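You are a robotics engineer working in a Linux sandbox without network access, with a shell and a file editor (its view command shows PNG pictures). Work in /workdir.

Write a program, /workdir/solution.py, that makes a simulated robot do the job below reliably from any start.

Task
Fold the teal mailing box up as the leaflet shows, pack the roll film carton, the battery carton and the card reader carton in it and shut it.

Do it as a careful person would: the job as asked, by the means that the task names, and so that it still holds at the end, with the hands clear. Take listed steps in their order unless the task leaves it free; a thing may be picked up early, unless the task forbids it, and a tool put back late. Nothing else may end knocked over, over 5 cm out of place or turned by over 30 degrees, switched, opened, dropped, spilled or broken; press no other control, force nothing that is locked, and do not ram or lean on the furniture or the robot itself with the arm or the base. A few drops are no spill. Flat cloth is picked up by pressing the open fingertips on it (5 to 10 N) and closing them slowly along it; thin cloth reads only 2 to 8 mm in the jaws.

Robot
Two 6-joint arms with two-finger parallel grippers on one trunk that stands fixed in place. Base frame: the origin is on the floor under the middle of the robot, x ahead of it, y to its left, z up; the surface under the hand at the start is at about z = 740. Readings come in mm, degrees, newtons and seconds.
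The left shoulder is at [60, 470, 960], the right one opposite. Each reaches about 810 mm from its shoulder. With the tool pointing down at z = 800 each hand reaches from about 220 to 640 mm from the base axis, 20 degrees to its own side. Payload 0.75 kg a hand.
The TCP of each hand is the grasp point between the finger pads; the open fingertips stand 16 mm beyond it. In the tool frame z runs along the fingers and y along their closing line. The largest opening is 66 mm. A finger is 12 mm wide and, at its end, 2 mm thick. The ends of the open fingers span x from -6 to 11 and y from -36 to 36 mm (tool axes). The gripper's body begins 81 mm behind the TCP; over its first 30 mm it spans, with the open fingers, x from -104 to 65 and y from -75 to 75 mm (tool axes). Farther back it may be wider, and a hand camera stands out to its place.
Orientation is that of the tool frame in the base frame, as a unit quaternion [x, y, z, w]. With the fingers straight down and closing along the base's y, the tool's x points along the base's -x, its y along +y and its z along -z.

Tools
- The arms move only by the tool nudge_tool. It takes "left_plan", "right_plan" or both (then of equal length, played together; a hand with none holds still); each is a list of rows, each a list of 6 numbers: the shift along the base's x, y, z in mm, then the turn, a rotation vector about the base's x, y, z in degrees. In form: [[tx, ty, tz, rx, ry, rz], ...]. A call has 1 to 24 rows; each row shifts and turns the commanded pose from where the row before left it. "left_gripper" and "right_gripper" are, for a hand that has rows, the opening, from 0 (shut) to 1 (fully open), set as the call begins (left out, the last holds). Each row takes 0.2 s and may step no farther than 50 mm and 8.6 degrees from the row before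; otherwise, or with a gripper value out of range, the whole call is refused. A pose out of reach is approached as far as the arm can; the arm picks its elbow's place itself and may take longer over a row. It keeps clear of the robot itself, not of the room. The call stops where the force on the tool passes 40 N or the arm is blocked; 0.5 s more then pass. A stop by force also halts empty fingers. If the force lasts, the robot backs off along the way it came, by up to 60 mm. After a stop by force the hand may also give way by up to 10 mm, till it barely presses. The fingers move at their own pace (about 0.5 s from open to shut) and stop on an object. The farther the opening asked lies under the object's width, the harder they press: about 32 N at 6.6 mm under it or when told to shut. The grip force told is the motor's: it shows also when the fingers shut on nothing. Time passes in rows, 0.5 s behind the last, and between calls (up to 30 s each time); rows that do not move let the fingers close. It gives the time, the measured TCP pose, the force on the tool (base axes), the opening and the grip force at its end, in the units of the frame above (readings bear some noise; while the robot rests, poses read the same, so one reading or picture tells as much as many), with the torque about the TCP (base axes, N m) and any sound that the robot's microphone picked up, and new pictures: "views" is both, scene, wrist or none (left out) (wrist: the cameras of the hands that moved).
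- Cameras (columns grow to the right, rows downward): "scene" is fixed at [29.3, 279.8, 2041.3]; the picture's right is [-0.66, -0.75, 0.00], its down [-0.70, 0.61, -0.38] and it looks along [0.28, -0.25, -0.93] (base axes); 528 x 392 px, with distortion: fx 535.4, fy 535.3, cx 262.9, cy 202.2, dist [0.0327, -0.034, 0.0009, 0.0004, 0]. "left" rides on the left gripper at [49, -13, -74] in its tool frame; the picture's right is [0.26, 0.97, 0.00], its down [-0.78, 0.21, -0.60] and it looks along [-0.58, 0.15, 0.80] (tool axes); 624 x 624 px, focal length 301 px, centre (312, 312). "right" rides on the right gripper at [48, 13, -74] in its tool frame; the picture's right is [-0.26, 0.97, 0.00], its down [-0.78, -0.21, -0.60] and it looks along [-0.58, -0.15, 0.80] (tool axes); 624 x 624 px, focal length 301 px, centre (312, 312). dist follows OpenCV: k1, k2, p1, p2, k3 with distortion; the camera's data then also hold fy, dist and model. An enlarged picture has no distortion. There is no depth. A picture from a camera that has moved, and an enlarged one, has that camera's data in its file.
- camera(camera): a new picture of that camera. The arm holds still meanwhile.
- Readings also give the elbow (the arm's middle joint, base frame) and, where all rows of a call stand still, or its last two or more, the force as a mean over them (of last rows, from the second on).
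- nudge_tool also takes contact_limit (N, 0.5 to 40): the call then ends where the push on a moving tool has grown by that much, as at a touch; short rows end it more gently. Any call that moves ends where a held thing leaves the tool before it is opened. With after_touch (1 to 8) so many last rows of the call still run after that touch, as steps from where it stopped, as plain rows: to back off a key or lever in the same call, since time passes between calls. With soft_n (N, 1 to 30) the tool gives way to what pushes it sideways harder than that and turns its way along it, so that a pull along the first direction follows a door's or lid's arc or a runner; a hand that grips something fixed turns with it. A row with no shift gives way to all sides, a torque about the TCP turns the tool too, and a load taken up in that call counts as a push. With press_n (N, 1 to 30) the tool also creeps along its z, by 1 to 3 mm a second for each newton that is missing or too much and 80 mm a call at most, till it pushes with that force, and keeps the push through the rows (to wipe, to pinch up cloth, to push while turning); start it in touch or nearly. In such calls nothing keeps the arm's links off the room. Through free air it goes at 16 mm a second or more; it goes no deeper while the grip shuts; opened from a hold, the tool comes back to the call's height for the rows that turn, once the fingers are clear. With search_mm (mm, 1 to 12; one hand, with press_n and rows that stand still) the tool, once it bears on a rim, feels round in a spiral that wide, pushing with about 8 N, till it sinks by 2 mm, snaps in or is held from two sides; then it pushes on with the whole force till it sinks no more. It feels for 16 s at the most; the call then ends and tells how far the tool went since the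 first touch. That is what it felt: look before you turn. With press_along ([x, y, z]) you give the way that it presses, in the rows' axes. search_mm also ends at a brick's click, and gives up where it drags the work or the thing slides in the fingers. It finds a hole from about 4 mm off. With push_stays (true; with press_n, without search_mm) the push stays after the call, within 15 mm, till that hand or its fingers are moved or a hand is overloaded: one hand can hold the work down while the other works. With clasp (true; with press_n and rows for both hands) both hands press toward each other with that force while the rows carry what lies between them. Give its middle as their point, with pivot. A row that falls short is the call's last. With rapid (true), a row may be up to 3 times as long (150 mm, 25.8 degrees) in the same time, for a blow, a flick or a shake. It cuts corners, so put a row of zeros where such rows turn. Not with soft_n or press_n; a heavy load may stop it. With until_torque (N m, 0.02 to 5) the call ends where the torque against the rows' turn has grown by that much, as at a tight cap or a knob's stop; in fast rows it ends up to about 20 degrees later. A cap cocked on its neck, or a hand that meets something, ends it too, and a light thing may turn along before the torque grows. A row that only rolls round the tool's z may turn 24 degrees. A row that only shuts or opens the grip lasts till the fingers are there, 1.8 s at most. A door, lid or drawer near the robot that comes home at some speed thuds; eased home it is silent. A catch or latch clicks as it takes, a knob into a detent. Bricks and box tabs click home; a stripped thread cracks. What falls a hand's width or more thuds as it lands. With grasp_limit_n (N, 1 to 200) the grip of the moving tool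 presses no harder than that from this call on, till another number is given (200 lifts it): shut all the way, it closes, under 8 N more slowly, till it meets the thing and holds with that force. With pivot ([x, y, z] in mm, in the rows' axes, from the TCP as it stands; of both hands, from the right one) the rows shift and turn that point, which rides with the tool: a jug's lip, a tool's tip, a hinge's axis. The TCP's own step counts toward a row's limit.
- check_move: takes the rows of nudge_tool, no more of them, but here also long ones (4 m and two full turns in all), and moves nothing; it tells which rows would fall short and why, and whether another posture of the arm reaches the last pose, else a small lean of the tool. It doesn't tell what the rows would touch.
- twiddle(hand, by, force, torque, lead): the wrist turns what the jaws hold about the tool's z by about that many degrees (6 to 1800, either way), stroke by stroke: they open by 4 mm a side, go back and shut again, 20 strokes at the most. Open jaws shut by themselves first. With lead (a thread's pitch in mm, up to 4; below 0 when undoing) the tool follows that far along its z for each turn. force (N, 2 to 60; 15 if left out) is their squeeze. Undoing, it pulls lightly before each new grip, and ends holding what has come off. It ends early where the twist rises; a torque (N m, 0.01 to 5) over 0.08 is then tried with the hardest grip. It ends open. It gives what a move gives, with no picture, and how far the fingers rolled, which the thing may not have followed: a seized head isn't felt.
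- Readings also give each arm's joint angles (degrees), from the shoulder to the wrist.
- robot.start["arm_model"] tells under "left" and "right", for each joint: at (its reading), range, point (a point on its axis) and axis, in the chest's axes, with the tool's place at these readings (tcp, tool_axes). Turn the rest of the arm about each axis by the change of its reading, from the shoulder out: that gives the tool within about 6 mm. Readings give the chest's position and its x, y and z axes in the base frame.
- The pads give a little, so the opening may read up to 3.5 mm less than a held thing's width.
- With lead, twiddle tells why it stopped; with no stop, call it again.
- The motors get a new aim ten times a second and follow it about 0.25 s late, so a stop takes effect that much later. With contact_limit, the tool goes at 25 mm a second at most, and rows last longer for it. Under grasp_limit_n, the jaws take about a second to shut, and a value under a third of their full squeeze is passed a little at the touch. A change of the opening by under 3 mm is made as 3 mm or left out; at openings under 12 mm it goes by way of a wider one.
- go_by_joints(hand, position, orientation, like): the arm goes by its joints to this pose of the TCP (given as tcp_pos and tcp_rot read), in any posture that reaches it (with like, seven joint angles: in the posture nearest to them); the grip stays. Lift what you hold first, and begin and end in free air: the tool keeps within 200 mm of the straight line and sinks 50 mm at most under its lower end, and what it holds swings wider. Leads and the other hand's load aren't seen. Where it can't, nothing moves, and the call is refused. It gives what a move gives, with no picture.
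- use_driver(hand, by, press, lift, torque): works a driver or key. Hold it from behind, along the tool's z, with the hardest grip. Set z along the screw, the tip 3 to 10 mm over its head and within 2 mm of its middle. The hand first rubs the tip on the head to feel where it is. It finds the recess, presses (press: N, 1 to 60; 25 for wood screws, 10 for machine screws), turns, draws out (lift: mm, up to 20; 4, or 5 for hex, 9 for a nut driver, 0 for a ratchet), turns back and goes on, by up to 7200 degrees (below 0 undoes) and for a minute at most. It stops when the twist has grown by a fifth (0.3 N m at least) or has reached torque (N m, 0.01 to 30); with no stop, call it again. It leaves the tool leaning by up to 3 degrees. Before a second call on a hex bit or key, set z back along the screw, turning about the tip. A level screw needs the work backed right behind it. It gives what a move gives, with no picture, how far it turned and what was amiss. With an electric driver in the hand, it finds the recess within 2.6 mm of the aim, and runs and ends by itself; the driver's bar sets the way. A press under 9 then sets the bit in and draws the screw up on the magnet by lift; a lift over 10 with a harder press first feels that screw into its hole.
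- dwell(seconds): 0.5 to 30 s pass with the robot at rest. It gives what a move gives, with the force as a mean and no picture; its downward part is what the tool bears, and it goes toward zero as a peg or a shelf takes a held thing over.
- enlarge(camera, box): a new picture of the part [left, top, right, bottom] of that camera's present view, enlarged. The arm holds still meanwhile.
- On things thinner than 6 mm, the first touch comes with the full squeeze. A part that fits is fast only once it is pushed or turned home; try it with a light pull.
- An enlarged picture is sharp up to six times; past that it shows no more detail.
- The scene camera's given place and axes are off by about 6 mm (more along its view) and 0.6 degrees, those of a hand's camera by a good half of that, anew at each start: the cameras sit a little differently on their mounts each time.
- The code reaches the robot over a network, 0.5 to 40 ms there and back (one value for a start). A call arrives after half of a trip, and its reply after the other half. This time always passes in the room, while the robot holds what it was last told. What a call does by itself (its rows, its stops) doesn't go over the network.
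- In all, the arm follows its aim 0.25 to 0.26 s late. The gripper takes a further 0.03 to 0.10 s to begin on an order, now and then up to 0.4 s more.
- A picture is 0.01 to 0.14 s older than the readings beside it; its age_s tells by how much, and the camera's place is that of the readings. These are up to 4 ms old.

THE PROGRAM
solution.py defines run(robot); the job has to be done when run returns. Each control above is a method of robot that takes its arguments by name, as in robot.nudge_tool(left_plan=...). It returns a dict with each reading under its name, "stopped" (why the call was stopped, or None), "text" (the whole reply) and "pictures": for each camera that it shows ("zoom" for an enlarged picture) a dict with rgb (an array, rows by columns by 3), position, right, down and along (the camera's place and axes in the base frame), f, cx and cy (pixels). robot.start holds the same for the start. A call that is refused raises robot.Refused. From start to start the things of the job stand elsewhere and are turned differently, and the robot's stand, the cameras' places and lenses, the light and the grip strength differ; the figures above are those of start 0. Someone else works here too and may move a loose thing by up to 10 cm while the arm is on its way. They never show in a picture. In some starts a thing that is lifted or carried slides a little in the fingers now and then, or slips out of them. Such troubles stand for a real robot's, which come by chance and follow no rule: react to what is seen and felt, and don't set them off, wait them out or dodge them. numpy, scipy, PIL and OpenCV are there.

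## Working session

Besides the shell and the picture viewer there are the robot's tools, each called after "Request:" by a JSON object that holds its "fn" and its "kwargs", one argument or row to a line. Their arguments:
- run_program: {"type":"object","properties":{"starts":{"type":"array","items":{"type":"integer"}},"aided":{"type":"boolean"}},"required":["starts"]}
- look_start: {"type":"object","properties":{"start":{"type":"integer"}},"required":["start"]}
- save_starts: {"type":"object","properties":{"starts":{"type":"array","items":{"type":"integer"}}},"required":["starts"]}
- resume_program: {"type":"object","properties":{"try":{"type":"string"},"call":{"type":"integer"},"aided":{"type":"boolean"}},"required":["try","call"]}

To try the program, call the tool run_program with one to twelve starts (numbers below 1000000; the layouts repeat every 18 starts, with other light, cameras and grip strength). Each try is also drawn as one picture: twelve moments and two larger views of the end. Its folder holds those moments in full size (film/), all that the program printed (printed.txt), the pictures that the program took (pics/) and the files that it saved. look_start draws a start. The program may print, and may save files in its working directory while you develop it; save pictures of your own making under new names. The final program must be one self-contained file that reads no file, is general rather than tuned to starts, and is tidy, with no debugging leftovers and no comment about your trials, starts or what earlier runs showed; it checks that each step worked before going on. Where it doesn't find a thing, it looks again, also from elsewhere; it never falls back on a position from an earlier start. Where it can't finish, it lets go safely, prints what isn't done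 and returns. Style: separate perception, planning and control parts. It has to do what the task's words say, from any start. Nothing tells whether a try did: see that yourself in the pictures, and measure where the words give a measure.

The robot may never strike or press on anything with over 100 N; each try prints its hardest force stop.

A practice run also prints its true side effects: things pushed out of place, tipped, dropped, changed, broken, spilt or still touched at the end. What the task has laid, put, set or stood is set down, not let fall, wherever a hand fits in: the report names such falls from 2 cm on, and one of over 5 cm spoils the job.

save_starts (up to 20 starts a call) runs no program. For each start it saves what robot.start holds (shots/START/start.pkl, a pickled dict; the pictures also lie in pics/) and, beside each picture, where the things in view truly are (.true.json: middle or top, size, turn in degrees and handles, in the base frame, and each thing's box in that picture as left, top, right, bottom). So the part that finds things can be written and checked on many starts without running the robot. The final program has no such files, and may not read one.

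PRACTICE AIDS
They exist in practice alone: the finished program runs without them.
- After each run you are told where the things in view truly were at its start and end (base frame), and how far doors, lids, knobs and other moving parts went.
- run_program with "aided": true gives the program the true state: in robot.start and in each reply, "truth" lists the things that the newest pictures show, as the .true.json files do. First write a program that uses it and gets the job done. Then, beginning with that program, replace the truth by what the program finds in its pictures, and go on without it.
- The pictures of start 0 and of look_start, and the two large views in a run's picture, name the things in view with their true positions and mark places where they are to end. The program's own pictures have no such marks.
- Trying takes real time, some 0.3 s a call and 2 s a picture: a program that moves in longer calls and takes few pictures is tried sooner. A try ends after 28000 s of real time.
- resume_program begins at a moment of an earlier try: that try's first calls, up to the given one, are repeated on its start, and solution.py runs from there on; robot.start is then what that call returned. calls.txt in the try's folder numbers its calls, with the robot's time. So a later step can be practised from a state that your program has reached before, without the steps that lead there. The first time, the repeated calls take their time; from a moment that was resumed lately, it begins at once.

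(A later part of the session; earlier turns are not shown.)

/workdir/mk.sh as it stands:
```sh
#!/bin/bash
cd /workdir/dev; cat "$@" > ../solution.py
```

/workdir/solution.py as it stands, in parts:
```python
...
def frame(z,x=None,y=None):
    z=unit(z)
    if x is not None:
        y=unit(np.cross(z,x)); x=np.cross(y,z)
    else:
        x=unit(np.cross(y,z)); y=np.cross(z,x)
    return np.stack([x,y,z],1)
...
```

```bash
cd /workdir; d=$(ls -d runs/*|tail -1); cat $d/printed.txt; ls $d $d/pics/*.png
```

```text
1 left t 2.8 p [ 252.4  479.4 1059.7] err [ 2.4 -0.6  9.7] [-0.9 -0.1 -0.2] F [6.6 0.3 2.6] q [ -3.7 -31.7 119.2   0.9  92.5  -3.9] o 66.0
1 right t 2.8 p [ 301.6 -449.8 1050.3] err [1.6 0.2 0.3] [ 0.3  0.9 -0.2] F [7.6 1.  3.7] q [  4.4 -21.4 113.5   0.4  88.9   4.6] o 66.0
t: 2.8
left_tcp_pos: [252.4, 479.4, 1059.7]
left_tcp_rot: [0.002, 1.0, -0.008, 0.001]
left_force: [6.6, 0.3, 2.6]
left_torque: [0.03, -0.27, 0.0]
left_opening: 66.0
left_gripper_force: 0.2
left_joint angles: [-3.7, -31.7, 0.0, 119.2, 0.9, 92.5, -3.9]
left_elbow: [-47.1, 462.9, 1246.0]
right_tcp_pos: [301.6, -449.8, 1050.3]
right_tcp_rot: [0.002, 1.0, 0.003, -0.008]
right_force: [7.6, 1.0, 3.7]
right_torque: [-0.08, 0.31, -0.02]
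right_opening: 66.0
right_gripper_force: 0.0
right_joint angles: [4.4, -21.4, 0.0, 113.5, 0.4, 88.9, 4.6]
right_elbow: [5.9, -474.2, 1261.2]
left joints allow a turn about the tool's z of: [170.0, -180.0]
right joints allow a turn about the tool's z of: [170.0, -180.0]
chest position: [0.0, -0.0, 960.0]
chest axes: [[1.0, 0.0, 0.0], [0.0, 1.0, 0.0], [0.0, 0.0, 1.0]]
2 left t 4.0 p [ 252.   480.5 1059.7] err [2.  0.5 9.7] [-0.9 -0.   0. ] F [ 6.9 -0.2  2.9] q [ -4.2 -31.8 119.3   0.9  92.6  -4.1] o 66.0
3 left t 5.1 p [ 251.7  480.5 1059.5] err [1.7 0.5 9.5] [-0.9 -0.   0. ] F [ 5.8 -0.1  2.8] q [ -4.2 -31.8 119.3   0.9  92.6  -4.1] o 66.0
4 left t 6.3 p [ 251.5  480.6 1059.4] err [1.5 0.6 9.4] [-1.  -0.   0.1] F [ 6.5 -1.3  2. ] q [ -4.2 -31.8 119.4   0.9  92.6  -4.1] o 66.0
['', 'roll film carton', 'inside', 'battery carton', 'card reader carton', 'yellow plug', 'green plug', 'white plug', 'lid flap', 'blue plug', 'left lid wing', 'red plug', 'lid', 'mail order work board', 'right lid wing', 'left back ear']
['', 'roll film carton', 'inside', 'battery carton', 'card reader carton', 'yellow plug', 'green plug', 'white plug', 'lid flap', 'blue plug', 'left lid wing', 'red plug', 'lid', 'mail order work board', 'right lid wing', 'left back ear']
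12 left t 9.2 p [346.7 133.8 981.2] err [-6.3 26.8 10.2] [-1.6 -1.7  3.9] F [-11.6  12.8  -4.4] q [ 48.9  43.7  43.8   1.6 125.3   3.4] o 66.0
13 left t 10.4 p [343.8  73.8 890.9] err [-6.1 56.8 49.9] [-1.9 -1.5  3.7] F [-10.3  14.1  -1.5] q [ 52.9  63.   23.9   4.5 125.4   8.1] o 66.0
14 left t 12.2 p [344.1 193.5 880.1] err [-10.   56.5  39.1] [-0.7 -0.3  3.8] F [  9.7 -10.2  -1.5] q [ 44.6  38.1  74.4  -0.7 101.9  -1.7] o 66.0
15 left t 14.2 p [348.1 321.9 885. ] err [-10.5  55.   44. ] [-1.4 -0.2  3.8] F [ 8.7 -6.  -2.5] q [ 31.7  24.1  97.9  -7.4  91.2 -12.7] o 66.0
16 left t 16.6 p [343.1 135.3 977.3] err [-8.9 58.3 36.3] [-1.5  1.2  2.8] F [ 0.8  0.8 -4.4] q [48.9 16.4 83.9  2.  79.3  1.3] o 66.0
17 left t 18.4 p [344.4 133.3 895.1] err [-7.6 56.3 54.1] [-3.4 -0.5  3.1] F [-0.1 -0.8  4.5] q [49.  20.1 94.9  2.1 62.2  1. ] o 66.0
18 left t 19.9 p [344.1 133.4 825.9] err [-7.9 56.4 54.9] [-3.4 -0.3  2.9] F [ 1.  -1.6  4.2] q [49.  26.7 99.3  2.4 51.2  0.5] o 66.0
['', 'roll film carton', 'inside', 'battery carton', 'card reader carton', 'back wall', 'left back ear', 'left side', 'right back ear', 'right side', 'lid', 'front wall', 'left lid wing', 'right lid wing', 'wall top', 'left front ear']
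19 left t 22.5 p [343.6 135.3 822.7] err [-8.4 58.3 51.7] [-1.4 -3.   3. ] F [ 2.3 -1.5  2.2] q [ 50.4  26.7 100.   -1.8  50.5  54.4] o 66.0
20 left t 24.3 p [343.4 135.4 822.5] err [-8.6 58.4 51.5] [-1.3 -3.   3.1] F [ 2.1 -0.9  2.2] q [ 50.4  26.7 100.   -1.8  50.5  54.5] o 0.0
21 right t 28.0 p [ 349. -147.  892.] err [-3. -4.  1.] [0.1 0.9 0. ] F [-7.1 -3.7  1.6] q [  31.9   12.9  120.5   66.6   41.4 -108.4] o 66.0
right hand would fall short: row 2 (row 2: the arm would meet the other arm; short by 47.0 mm and 0.0 degrees; no clear posture reaches the last pose from here; it does with the tool turned by [30.0, 0.0, 0.0] degrees about the base axes)
23 left t 30.9 p [344.1 133.4 771.1] err [-7.9 56.4 55.1] [-1.7 -3.1  3.1] F [ 0.5 -1.2  2.6] q [ 50.4  33.  101.   -1.9  42.7  54.8] o 0.0
t: 30.9
left_tcp_pos: [344.1, 133.4, 771.1]
left_tcp_rot: [-0.027, 0.999, -0.015, 0.027]
left_force: [0.5, -1.2, 2.6]
left_torque: [0.21, 0.21, 0.01]
left_opening: 0.0
left_gripper_force: 16.2
left_joint angles: [50.4, 33.0, 0.0, 101.0, -1.9, 42.7, 54.8]
left_elbow: [196.2, 305.0, 1179.0]
right_tcp_pos: [349.4, -146.5, 892.4]
right_tcp_rot: [-0.651, 0.655, 0.277, 0.267]
right_force: [-5.8, -3.4, 0.9]
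right_torque: [-0.13, -0.2, -0.13]
right_opening: 66.0
right_gripper_force: 0.1
right_joint angles: [32.0, 13.0, 0.0, 120.3, 66.7, 41.4, -108.4]
right_elbow: [166.0, -404.1, 1239.1]
left joints allow a turn about the tool's z of: [230.0, -120.0]
chest position: [0.0, -0.0, 960.0]
chest axes: [[1.0, 0.0, 0.0], [0.0, 1.0, 0.0], [0.0, 0.0, 1.0]]
24 left t 32.2 p [344.  133.5 770.4] err [-8.  56.5 54.4] [-1.8 -3.1  3.1] F [ 1.8 -1.9  3.1] q [ 50.4  33.1 101.1  -1.9  42.5  54.8] o 0.0
t: 32.2
left_tcp_pos: [344.0, 133.5, 770.4]
left_tcp_rot: [-0.027, 0.999, -0.016, 0.027]
left_force: [1.8, -1.9, 3.1]
left_mean force: [1.77, -1.38, 3.8]
left_torque: [0.21, 0.25, 0.01]
left_opening: 0.0
left_gripper_force: 16.3
left_joint angles: [50.4, 33.1, 0.0, 101.1, -1.9, 42.5, 54.8]
left_elbow: [196.2, 305.0, 1179.0]
right_tcp_pos: [349.4, -146.2, 892.4]
right_tcp_rot: [-0.651, 0.654, 0.277, 0.266]
right_force: [-5.1, -2.5, 1.3]
right_mean force: [-5.24, -3.28, 1.57]
right_torque: [-0.09, -0.18, -0.1]
right_opening: 66.0
right_gripper_force: 0.1
right_joint angles: [32.0, 13.0, 0.0, 120.3, 66.7, 41.5, -108.4]
right_elbow: [166.0, -404.1, 1239.1]
left joints allow a turn about the tool's z of: [230.0, -120.0]
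chest position: [0.0, -0.0, 960.0]
chest axes: [[1.0, 0.0, 0.0], [0.0, 1.0, 0.0], [0.0, 0.0, 1.0]]
25 left t 33.6 p [339.2 140.2 793.8] err [-12.8  63.2  37.8] [ 0.  -1.8  3.2] F [-0.3  0.8 -6.1] q [ 50.4  30.  100.9  -1.9  48.   54.8] o 0.0
runs/003_start5/pics/000_left.png
runs/003_start5/pics/000_right.png
runs/003_start5/pics/000_scene.png
runs/003_start5/pics/001_scene.png
runs/003_start5/pics/005_zoom.png
runs/003_start5/pics/006_zoom.png
runs/003_start5/pics/007_zoom.png
runs/003_start5/pics/008_zoom.png
runs/003_start5/pics/009_zoom.png
runs/003_start5/pics/010_zoom.png
runs/003_start5/pics/011_zoom.png
runs/003_start5/pics/012_left.png
runs/003_start5/pics/014_left.png
runs/003_start5/pics/015_left.png
runs/003_start5/pics/016_left.png
runs/003_start5/pics/017_left.png
runs/003_start5/pics/019_left.png
runs/003_start5/pics/020_left.png
runs/003_start5/pics/021_left.png
runs/003_start5/pics/023_left.png
runs/003_start5/pics/024_right.png
runs/003_start5/pics/027_left.png
runs/003_start5/pics/027_scene.png

runs/003_start5:
calls.txt
film
film.png
log.pkl
pics
printed.txt
solution.py
```

```bash
cd /workdir; cat > tile.py <<'EOF'
import sys,cv2,numpy as np,glob,os
# usage: tile.py run cols size names...
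run=sorted(glob.glob('/workdir/runs/*'))[-1] if sys.argv[1]=='last' else glob.glob('/workdir/runs/'+sys.argv[1]+'*')[0]
cols=int(sys.argv[2]); S=int(sys.argv[3]); F=[]
for n in sys.argv[4:]:
    F+=sorted(glob.glob(run+'/'+(n if '/' in n or n.endswith('g') else 'pics/'+n+'*.png')))
I=[cv2.imread(f) for f in F]
I=[cv2.resize(m,(S,int(m.shape[0]*S/m.shape[1])),interpolation=cv2.INTER_AREA) for m in I]
rows=[]
for i in range(0,len(I),cols):
    H=max(m.shape[0] for m in I[i:i+cols]); c=np.zeros((H,S*cols,3),np.uint8)
    for j,m in enumerate(I[i:i+cols]):
        c[:m.shape[0],j*S:(j+1)*S]=m; cv2.putText(c,os.path.basename(F[i+j])[:-4],(j*S+4,16),0,0.5,(0,255,255),1,cv2.LINE_AA)
    rows.append(c)
cv2.imwrite('/workdir/tmp/t.png',np.vstack(rows)); print(run,len(F))
EOF
python3 tile.py last 3 520 005 012 014 015 016 017 020 021 023 024 027_l 027_s; python3 -c "
import pickle
L=pickle.load(open('runs/003_start5/log.pkl','rb'))
for i in (12,13): print(L[i][2]['text'][-600:], [k for k in L[i][2]])
"
```

```text
/workdir/runs/003_start5 12

left hand out of reach, approached as far as the arm can: row 10 (row 10: joint 5 at its end (1 is at the shoulder); short by 26.0 mm and 4.0 degrees)
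right_tcp_pos: [301.1, -450.1, 1050.0]
right_tcp_rot: [0.003, 1.0, 0.003, -0.008]
right_force: [5.0, 0.4, 2.9]
right_torque: [-0.06, 0.2, -0.02]
right_opening: 66.0
right_gripper_force: 0.0
right_joint angles: [4.4, -21.5, 0.0, 113.7, 0.4, 88.8, 4.6]
right_elbow: [5.0, -474.0, 1261.0]
left joints allow a turn about the tool's z of: [170.0, -170.0]
chest position: [0.0, -0.0, 960.0]
chest axes: [[1.0, 0.0, 0.0], [0.0, 1.0, 0.0], [0.0, 0.0, 1.0]] ['stopped', 'text', 't', 'left_tcp_pos', 'left_tcp_rot', 'left_force', 'left_torque', 'left_opening', 'left_gripper_force', 'left_joint angles', 'left_elbow', 'left hand out of reach, approached as far as the arm can', 'right_tcp_pos', 'right_tcp_rot', 'right_force', 'right_torque', 'right_opening', 'right_gripper_force', 'right_joint angles', 'right_elbow', "left joints allow a turn about the tool's z of", 'chest position', 'chest axes', 'truth', 'pictures']
]
left hand out of reach, approached as far as the arm can: row 3 (row 3: joint 5 at its end (1 is at the shoulder); short by 11.0 mm and 0.0 degrees)
right_tcp_pos: [301.1, -450.1, 1050.0]
right_tcp_rot: [0.003, 1.0, 0.003, -0.008]
right_force: [5.0, 0.5, 1.7]
right_torque: [-0.06, 0.19, -0.01]
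right_opening: 66.0
right_gripper_force: 0.1
right_joint angles: [4.4, -21.5, 0.0, 113.7, 0.4, 88.8, 4.6]
right_elbow: [5.0, -474.0, 1261.0]
left joints allow a turn about the tool's z of: [180.0, -160.0]
chest position: [0.0, -0.0, 960.0]
chest axes: [[1.0, 0.0, 0.0], [0.0, 1.0, 0.0], [0.0, 0.0, 1.0]] ['stopped', 'text', 't', 'left_tcp_pos', 'left_tcp_rot', 'left_force', 'left_torque', 'left_opening', 'left_gripper_force', 'left_joint angles', 'left_elbow', 'left hand out of reach, approached as far as the arm can', 'right_tcp_pos', 'right_tcp_rot', 'right_force', 'right_torque', 'right_opening', 'right_gripper_force', 'right_joint angles', 'right_elbow', "left joints allow a turn about the tool's z of", 'chest position', 'chest axes', 'truth', 'pictures']
```

View /workdir/tmp/t.png

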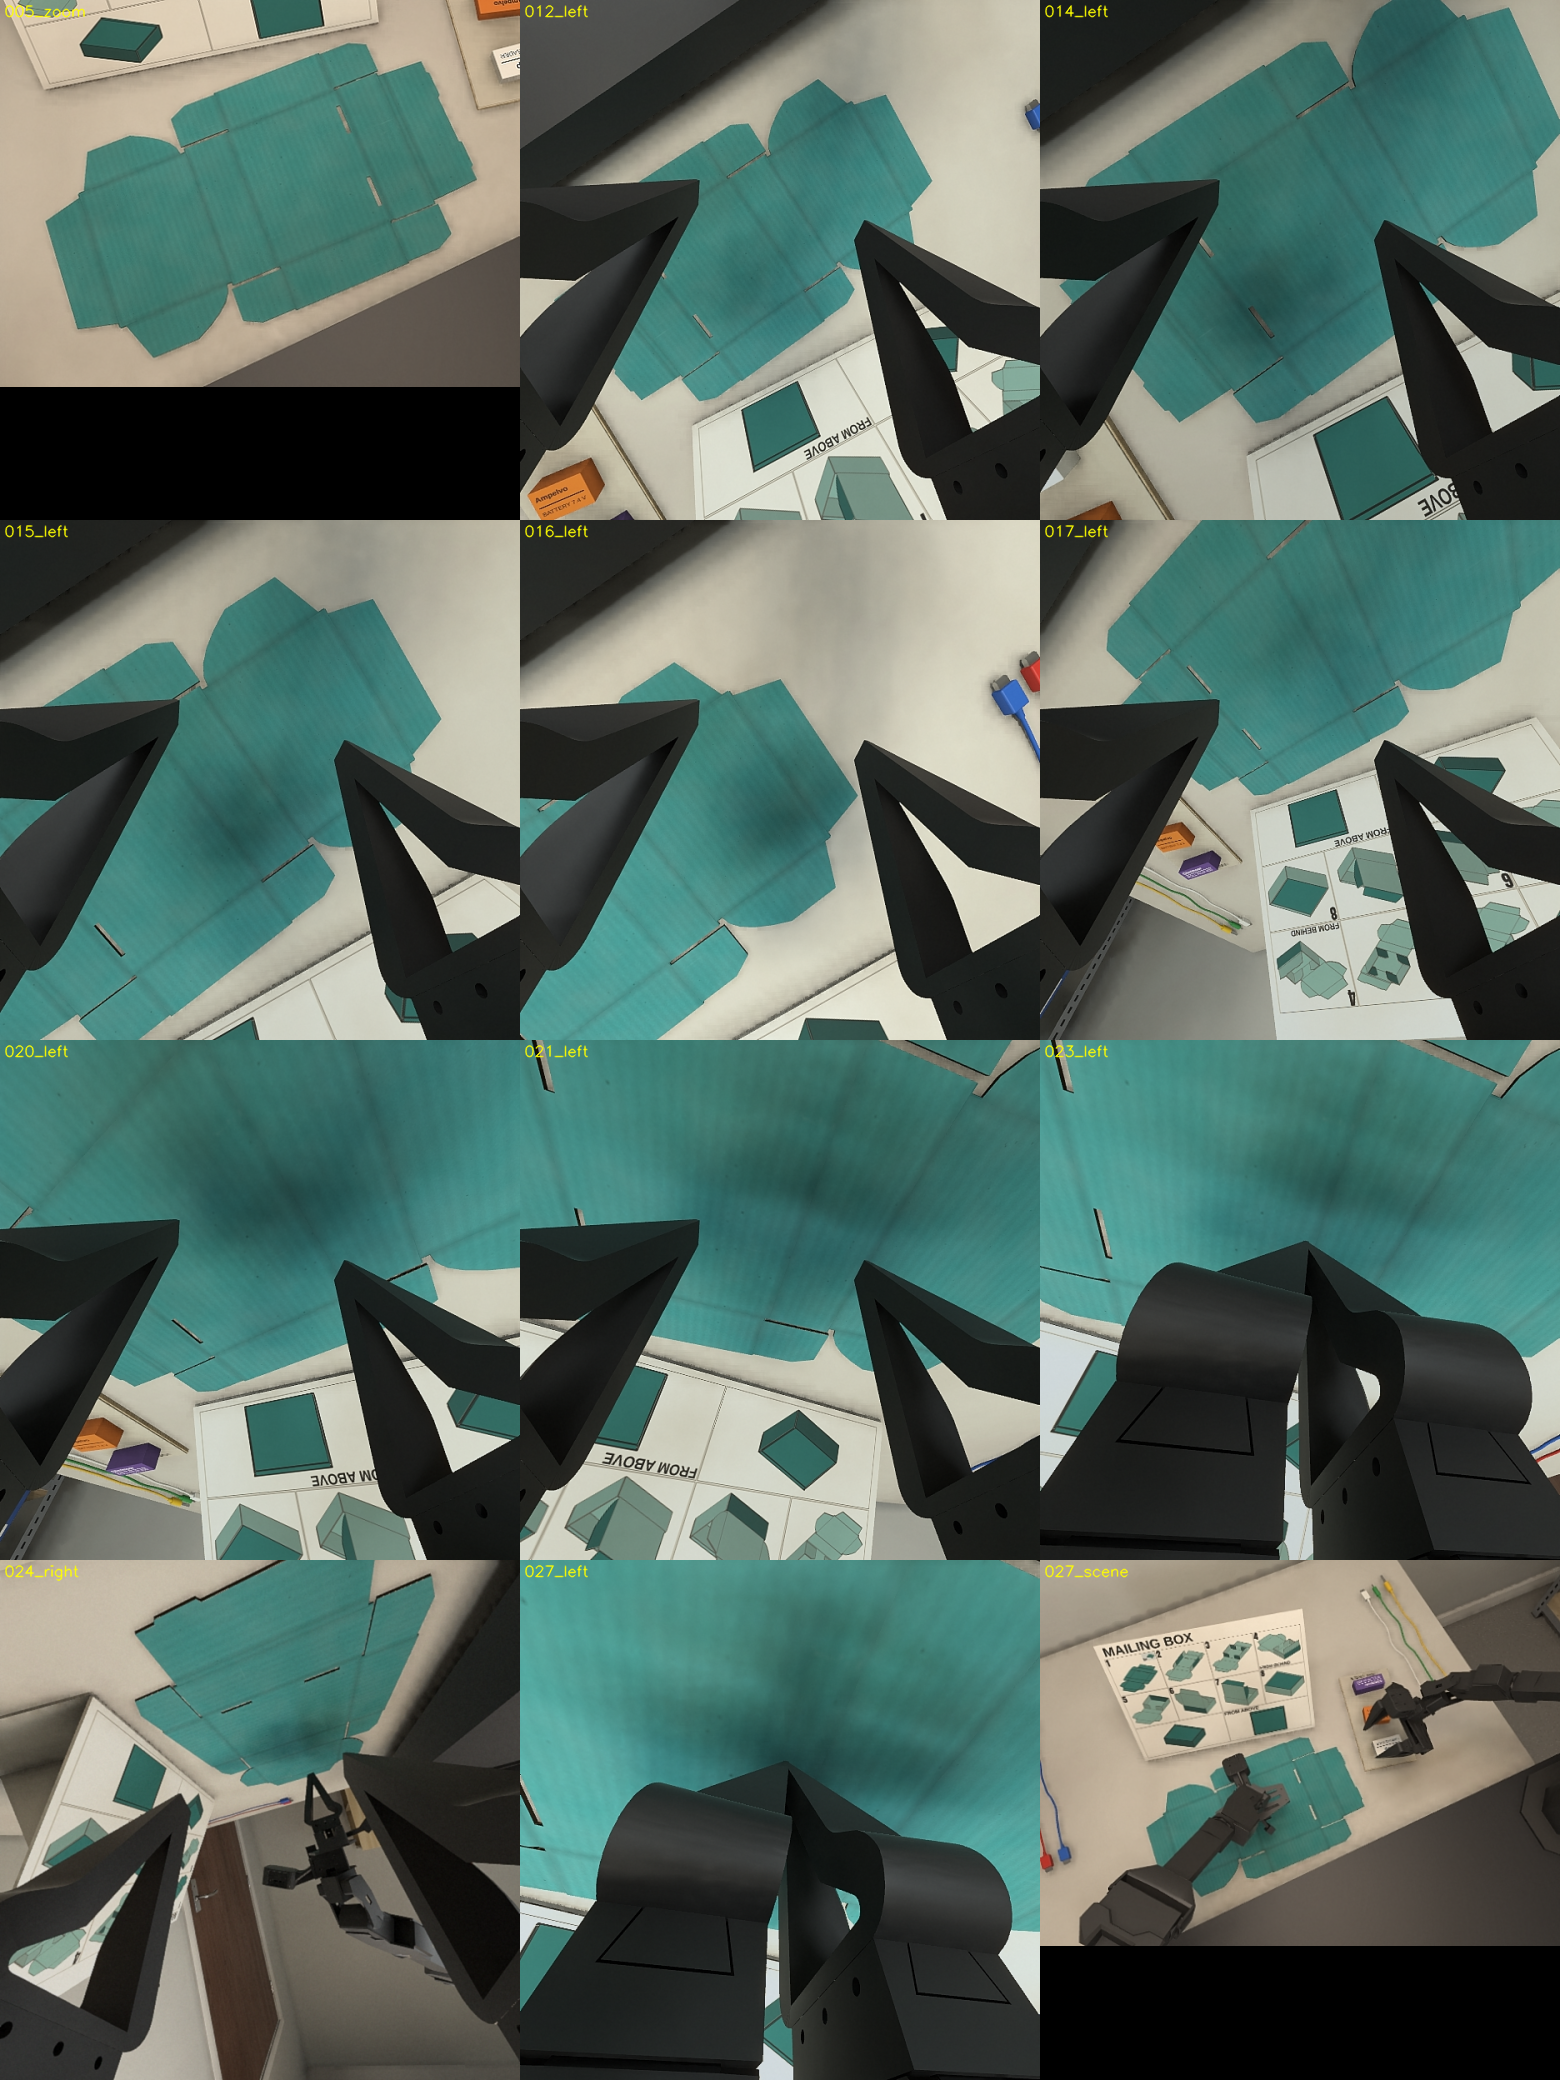

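```bash
cd /workdir; cat > tmp/rect.py <<'EOF'
import json,cv2,numpy as np
from scipy.optimize import least_squares
from scipy.spatial.transform import Rotation as Ro
d='runs/003_start5/pics/'
def cam(n):
    c=json.load(open(d+n+'.json')); return c,cv2.imread(d+n+'.png')
s=3.0
X,Y=np.meshgrid(np.arange(-160,160,1/s),np.arange(-205,320,1/s),indexing='ij')
def mosaic(x):
  a=np.radians(x[2])
  P=np.stack([x[0]+X*np.cos(a)-Y*np.sin(a),x[1]+X*np.sin(a)+Y*np.cos(a),743+0*X],-1)
  out=np.zeros(X.shape+(3,));W=np.zeros(X.shape)+1e-6
  for n in ['005','006','007','008','009','010','011']:
    c,m=cam(n+'_zoom');D=P-c['position'];z=D@c['along']
    u=(c['cx']+c['f']*(D@c['right'])/z).astype('f4');v=(c['cy']+c['f']*(D@c['down'])/z).astype('f4')
    w=np.clip(np.minimum(np.minimum(u,m.shape[1]-1-u),np.minimum(v,m.shape[0]-1-v)),0,20)*(1e-3 if n=='005' else 1)
    out+=cv2.remap(m,u,v,cv2.INTER_CUBIC)*w[...,None];W+=w
  return (out/W[...,None]).astype('u1')
m=mosaic([352,77,-2.4])
cv2.imwrite('tmp/mos.png',m)
g=m.copy()
for x in (-86.5,86.5,-140,140,0): cv2.line(g,(0,int((x+160)*s)),(2000,int((x+160)*s)),(0,0,255),1)
for y in (-71.5,71.5,-124.6,-131.2,124.9,257.8,0): cv2.line(g,(int((y+205)*s),0),(int((y+205)*s),2000),(0,0,255),1)
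cv2.imwrite('tmp/t.png',g)
EOF
python3 tmp/rect.py
```

```text
(no output)
```

View /workdir/tmp/t.png

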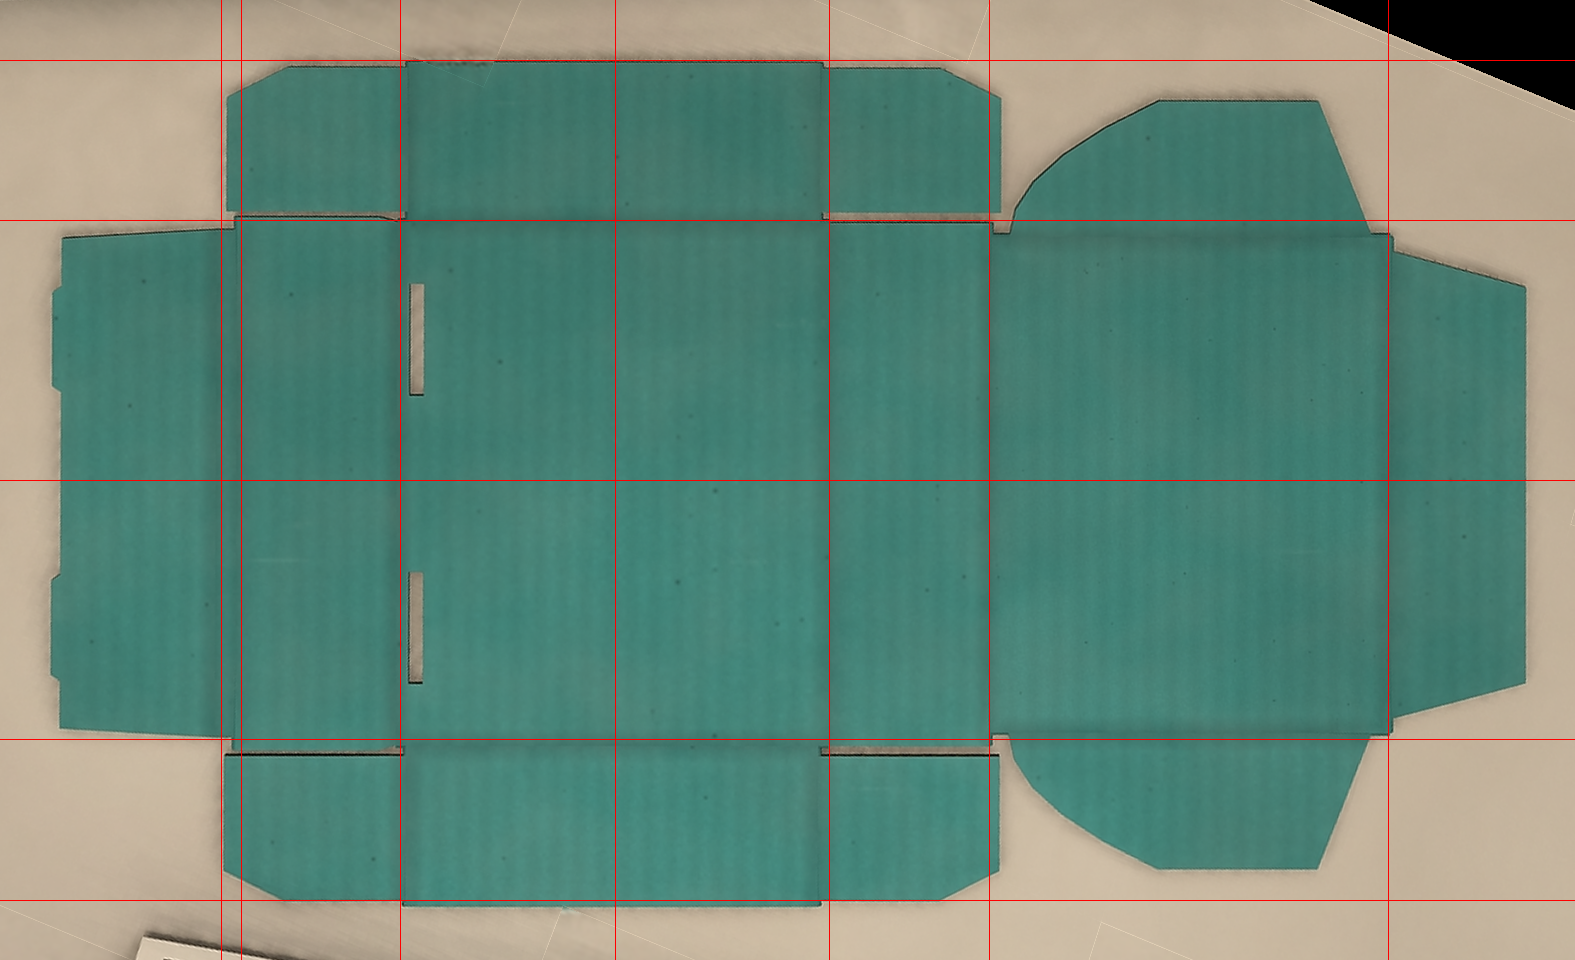

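```bash
cd /workdir
cat > dev/a_geo.py <<'EOF'
import cv2
import numpy as np
from scipy.spatial.transform import Rotation

HANDS = ("left", "right")
EX, EY, EZ = np.eye(3)


def vec(*values):
    return np.array(values, float)


def unit(v):
    return np.asarray(v, float) / np.linalg.norm(v)


def turn(rotvec):
    """Rotation matrix of a rotation vector in degrees."""
    x, y, z = np.radians(rotvec)
    angle = np.sqrt(x * x + y * y + z * z)
    if angle < 1e-12:
        return np.eye(3)
    k = np.array([[0, -z, y], [z, 0, -x], [-y, x, 0]]) / angle
    return np.eye(3) + np.sin(angle) * k + (1 - np.cos(angle)) * k @ k


def rotvec(matrix):
    return np.degrees(Rotation.from_matrix(matrix[:3, :3]).as_rotvec())


def pose(position=(0, 0, 0), rotation=None):
    m = np.eye(4)
    m[:3, 3] = position
    if rotation is not None:
        m[:3, :3] = rotation
    return m


def inverse(m):
    return pose(-m[:3, :3].T @ m[:3, 3], m[:3, :3].T)


def apply(m, points):
    return np.asarray(points, float) @ m[:3, :3].T + m[:3, 3]


def turn_about(point, rotation_vector):
    r = turn(rotation_vector)
    return pose(point - r @ point, r)


def flat_pose(x, y, yaw, z=0.0):
    return pose((x, y, z), turn((0, 0, yaw)))


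def yaw_of(m):
    return np.degrees(np.arctan2(m[1, 0], m[0, 0]))


def wrap(angle, period=360.0):
    return (angle + period / 2) % period - period / 2


def blend(a, b, s):
    """The pose at the fraction s of the way from a to b."""
    return pose(a[:3, 3] + s * (b[:3, 3] - a[:3, 3]),
                turn(s * rotvec(b[:3, :3] @ a[:3, :3].T)) @ a[:3, :3])


def sind(a):
    return np.sin(np.radians(a))


def cosd(a):
    return np.cos(np.radians(a))


EOF
cat > dev/b_kin.py <<'EOF'
class Kinematics:
    """Six joints with a spherical wrist; angles in degrees."""

    UPPER = vec(59.5, 0, 300)
    FOREARM = 300.0
    HAND = 199.75
    LOW = vec(-175, -104, 2, -175, -105, -175)
    HIGH = vec(175, 70, 178, 175, 126, 175)

    def __init__(self, hand):
        self.sign = -1.0 if hand == "left" else 1.0
        self.shoulder = vec(60, -470 * self.sign, 960)

    def chain(self, q):
        """Tool pose, and a point and the direction of each joint's axis."""
        local = (self.sign * EZ, EY, EY, self.sign * EZ, EY, self.sign * EZ)
        links = (0 * EZ, self.UPPER, self.FOREARM * EZ, 0 * EZ, 0 * EZ, self.HAND * EZ)
        p, r, points, axes = self.shoulder, np.eye(3), [], []
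        for angle, axis, link in zip(q, local, links):
            points.append(p)
            axes.append(r @ axis)
            r = r @ turn(axis * angle)
            p = p + r @ link
        return pose(p, r), np.array(points), np.array(axes)

    def forward(self, q):
        return self.chain(q)[0]

    def jacobian(self, q):
        """Tool shift (mm) and turn (rad) per radian of each joint."""
        tool, points, axes = self.chain(q)
        return np.vstack([np.cross(axes, tool[:3, 3] - points).T, axes.T])

    def solve(self, tool, near):
        """Joint angles for a tool pose, nearest to `near`; None if out of reach."""
        w = tool[:3, 3] - self.HAND * tool[:3, 2] - self.shoulder
        upper, reach = np.linalg.norm(self.UPPER), np.linalg.norm(w)
        c = (reach ** 2 - upper ** 2 - self.FOREARM ** 2) / (2 * upper * self.FOREARM)
        if abs(c) > 0.995:
            return None
        bend, heading = np.arccos(c), np.arctan2(w[1], w[0])
        lean = np.arctan2(np.hypot(w[0], w[1]), w[2]) - np.arctan2(
            self.FOREARM * np.sin(bend), upper + self.FOREARM * c)
        crook = np.arctan2(self.UPPER[0], self.UPPER[2])
        arm = np.degrees([self.sign * heading, lean - crook, bend + crook])
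        m = (turn(EZ * np.degrees(heading)) @ turn(EY * (arm[1] + arm[2]))).T @ tool[:3, :3]
        found = []
        for flip in (1, -1):
            wrist = np.degrees([self.sign * np.arctan2(flip * m[1, 2], flip * m[0, 2]),
                                flip * np.arccos(np.clip(m[2, 2], -1, 1)),
                                self.sign * np.arctan2(flip * m[2, 1], -flip * m[2, 0])])
            found.append(np.r_[arm, near[3:] + wrap(wrist - near[3:])])
        return min(found, key=lambda q: np.abs(q - near).sum())

    def margin(self, q):
        """Degrees left to the nearest joint limit."""
        return -1.0 if q is None else min((q - self.LOW).min(), (self.HIGH - q).min())


EOF
cat > dev/c_model.py <<'EOF'
TABLE_Z = 740.0
CARD = 3.0


def mirrored(half):
    return half + [(-x, y) for x, y in reversed(half)]


def make_panels():
    """name: (parent, point on the crease, crease axis, outline), all in the flat blank's frame."""
    panels = {
        "base": (None, None, None, mirrored([(86.5, -71.5), (86.5, 71.5)])),
        "front": ("base", (0, -71.5), (-1, 0), mirrored([(88.3, -125.6), (88.3, -78), (86.5, -71.5)])),
        "top": ("front", (0, -124.6), (-1, 0), mirrored([(84.5, -131.2), (84.5, -124.6)])),
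        "inner": ("top", (0, -131.2), (-1, 0), mirrored(
            [(30.3, -183.3), (32.3, -186.2), (63.5, -186.2), (65.5, -183.3), (81.3, -183.3), (84.3, -131.2)])),
        "back": ("base", (0, 71.5), (1, 0), mirrored([(86.6, 71.5), (86.6, 125.6)])),
        "lid": ("back", (0, 124.9), (1, 0), mirrored([(82.8, 124.9), (82.8, 258.2)])),
        "flap": ("lid", (0, 257.8), (1, 0), mirrored([(77.3, 257.8), (65.5, 302.3)])),
    }
    ear = [(90, 68.3), (138.1, 68.3), (138.1, 108.5), (128.2, 128.4), (90, 128.4)]
    wing = [(82.2, 131.5), (91.4, 133.5), (100.3, 139.1), (109.3, 149.1), (118.2, 163), (127.2, 181),
            (127.2, 233.7), (82.2, 251.2)]
    side = [(86.5, -69.1), (139.8, -69.1), (139.8, 69.1), (86.5, 69.1)]
    for tag, s in (("L", -1), ("R", 1)):
        panels["side" + tag] = ("base", (s * 86.5, 0), (0, -s), [(s * x, y) for x, y in side][::s])
        panels["wing" + tag] = ("lid", (s * 82.2, 0), (0, -s), [(s * x, y) for x, y in wing][::s])
        for end, e in (("F", -1), ("B", 1)):
            panels["ear" + end + tag] = ("side" + tag, (0, e * 68.3), (e, 0),
                                         [(s * x, e * y) for x, y in ear][::s * e])
    return {name: (parent, parent and vec(*point, CARD / 2), parent and vec(*axis, 0), np.array(outline, float))
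            for name, (parent, point, axis, outline) in panels.items()}


PANELS = make_panels()
CREASES = [name for name in PANELS if name != "base"]
SLOTS = [np.array([(s * 29.4, -67.8), (s * 29.4, -63.2), (s * 66.2, -63.2), (s * 66.2, -67.8)][::s])
         for s in (-1, 1)]


def panel_poses(angles):
    """Where each panel's points of the flat blank have gone, in the box's frame."""
    poses = {}
    for name, (parent, point, axis, _) in PANELS.items():
        poses[name] = poses[parent] @ turn_about(point, axis * angles.get(name, 0.0)) if parent else np.eye(4)
    return poses


def inside(outline, points):
    x, y = points[..., 0, None], points[..., 1, None]
    a, b = outline, np.roll(outline, -1, 0)
    crosses = (a[:, 1] > y) != (b[:, 1] > y)
    at = a[:, 0] + (y - a[:, 1]) * (b[:, 0] - a[:, 0]) / (b[:, 1] - a[:, 1] + 1e-9)
    return (crosses & (x < at)).sum(-1) % 2 == 1


def make_edges(spacing=4.0):
    """Points on the cut edges of each panel, with the outward normals there."""
    edges = {}
    for name, (_, _, _, outline) in PANELS.items():
        points, normals = [], []
        for loop in [outline] + (SLOTS if name == "base" else []):
            for a, b in zip(loop, np.roll(loop, -1, 0)):
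                length = np.linalg.norm(b - a)
                count = int((length - 2) / spacing + 0.5)
                for s in (np.arange(count) + 0.5) / max(count, 1):
                    points.append(a + (b - a) * s)
                    normals.append(vec(b[1] - a[1], a[0] - b[0]) / length)
        points, normals = np.array(points), np.array(normals)
        cut = np.ones(len(points), bool)
        for other in PANELS:
            if other != name:
                cut &= ~inside(PANELS[other][3], points + 0.6 * normals)
        edges[name] = (points[cut], normals[cut])
    return edges


EDGES = make_edges()


EOF
cat > tmp/k.py <<'EOF'
exec(open('dev/a_geo.py').read()+open('dev/b_kin.py').read()+open('dev/c_model.py').read())
import pickle
np.set_printoptions(precision=2,suppress=True,linewidth=200)
L=pickle.load(open('runs/003_start5/log.pkl','rb'))
for n,k,r,c in L[::4]:
  if 'left_tcp_pos' in r:
    for h in HANDS:
        K=Kinematics(h);q=np.delete(r[h+'_joint angles'],2)
        M=pose(r[h+'_tcp_pos'],Rotation.from_quat(r[h+'_tcp_rot']).as_matrix())
        print(K.forward(q)[:3,3]-M[:3,3],K.solve(M,q)-q)
print({k:len(v[0]) for k,v in EDGES.items()})
for n,p in PANELS.items(): 
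    o=p[3];print(n,np.sum(o[:,0]*np.roll(o[:,1],-1)-o[:,1]*np.roll(o[:,0],-1))>0,end=' ')
EOF
python3 tmp/k.py
```

```text
[-0.25 -0.08  0.06] [-0.05 -0.05  0.1   0.05 -0.12  0.06]
[-0.44 -0.17 -0.01] [ 0.01  0.08 -0.09 -0.06 -0.   -0.01]
[-0.26  0.3  -0.24] [-0.04 -0.04 -0.02  0.13 -0.07  0.02]
[-0.05 -0.14  0.12] [ 0.02  0.    0.02  0.02 -0.04  0.04]
[ 0.29  0.29 -0.17] [ 0.04 -0.14  0.17  0.03 -0.18  0.07]
[-0.22  0.03 -0.3 ] [-0.02 -0.04 -0.03  0.02 -0.05  0.11]
[-0.09 -0.14  0.43] [ 0.03  0.03  0.03 -0.11 -0.03  0.1 ]
[ 0.31 -0.37 -0.08] [ 0.09 -0.07  0.04  0.01  0.    0.12]
[-0.29 -0.02  0.04] [ 0.05  0.02 -0.03 -0.24 -0.01  0.31]
[-0.11 -0.41 -0.38] [ 0.   -0.08 -0.01  0.11 -0.06  0.03]
[ 0.1   0.1  -0.09] [ 0.03 -0.03  0.03 -0.04 -0.04  0.12]
[-0.38  0.14  0.08] [-0.05  0.04 -0.07 -0.08  0.03  0.07]
{'base': 44, 'front': 26, 'top': 2, 'inner': 61, 'back': 28, 'lid': 10, 'flap': 54, 'sideL': 36, 'wingL': 41, 'earFL': 39, 'earBL': 39, 'sideR': 36, 'wingR': 41, 'earFR': 39, 'earBR': 39}
base True front True top True inner True back True lid True flap True sideL True wingL True earFL True earBL True sideR True wingR True earFR True earBR True 
```

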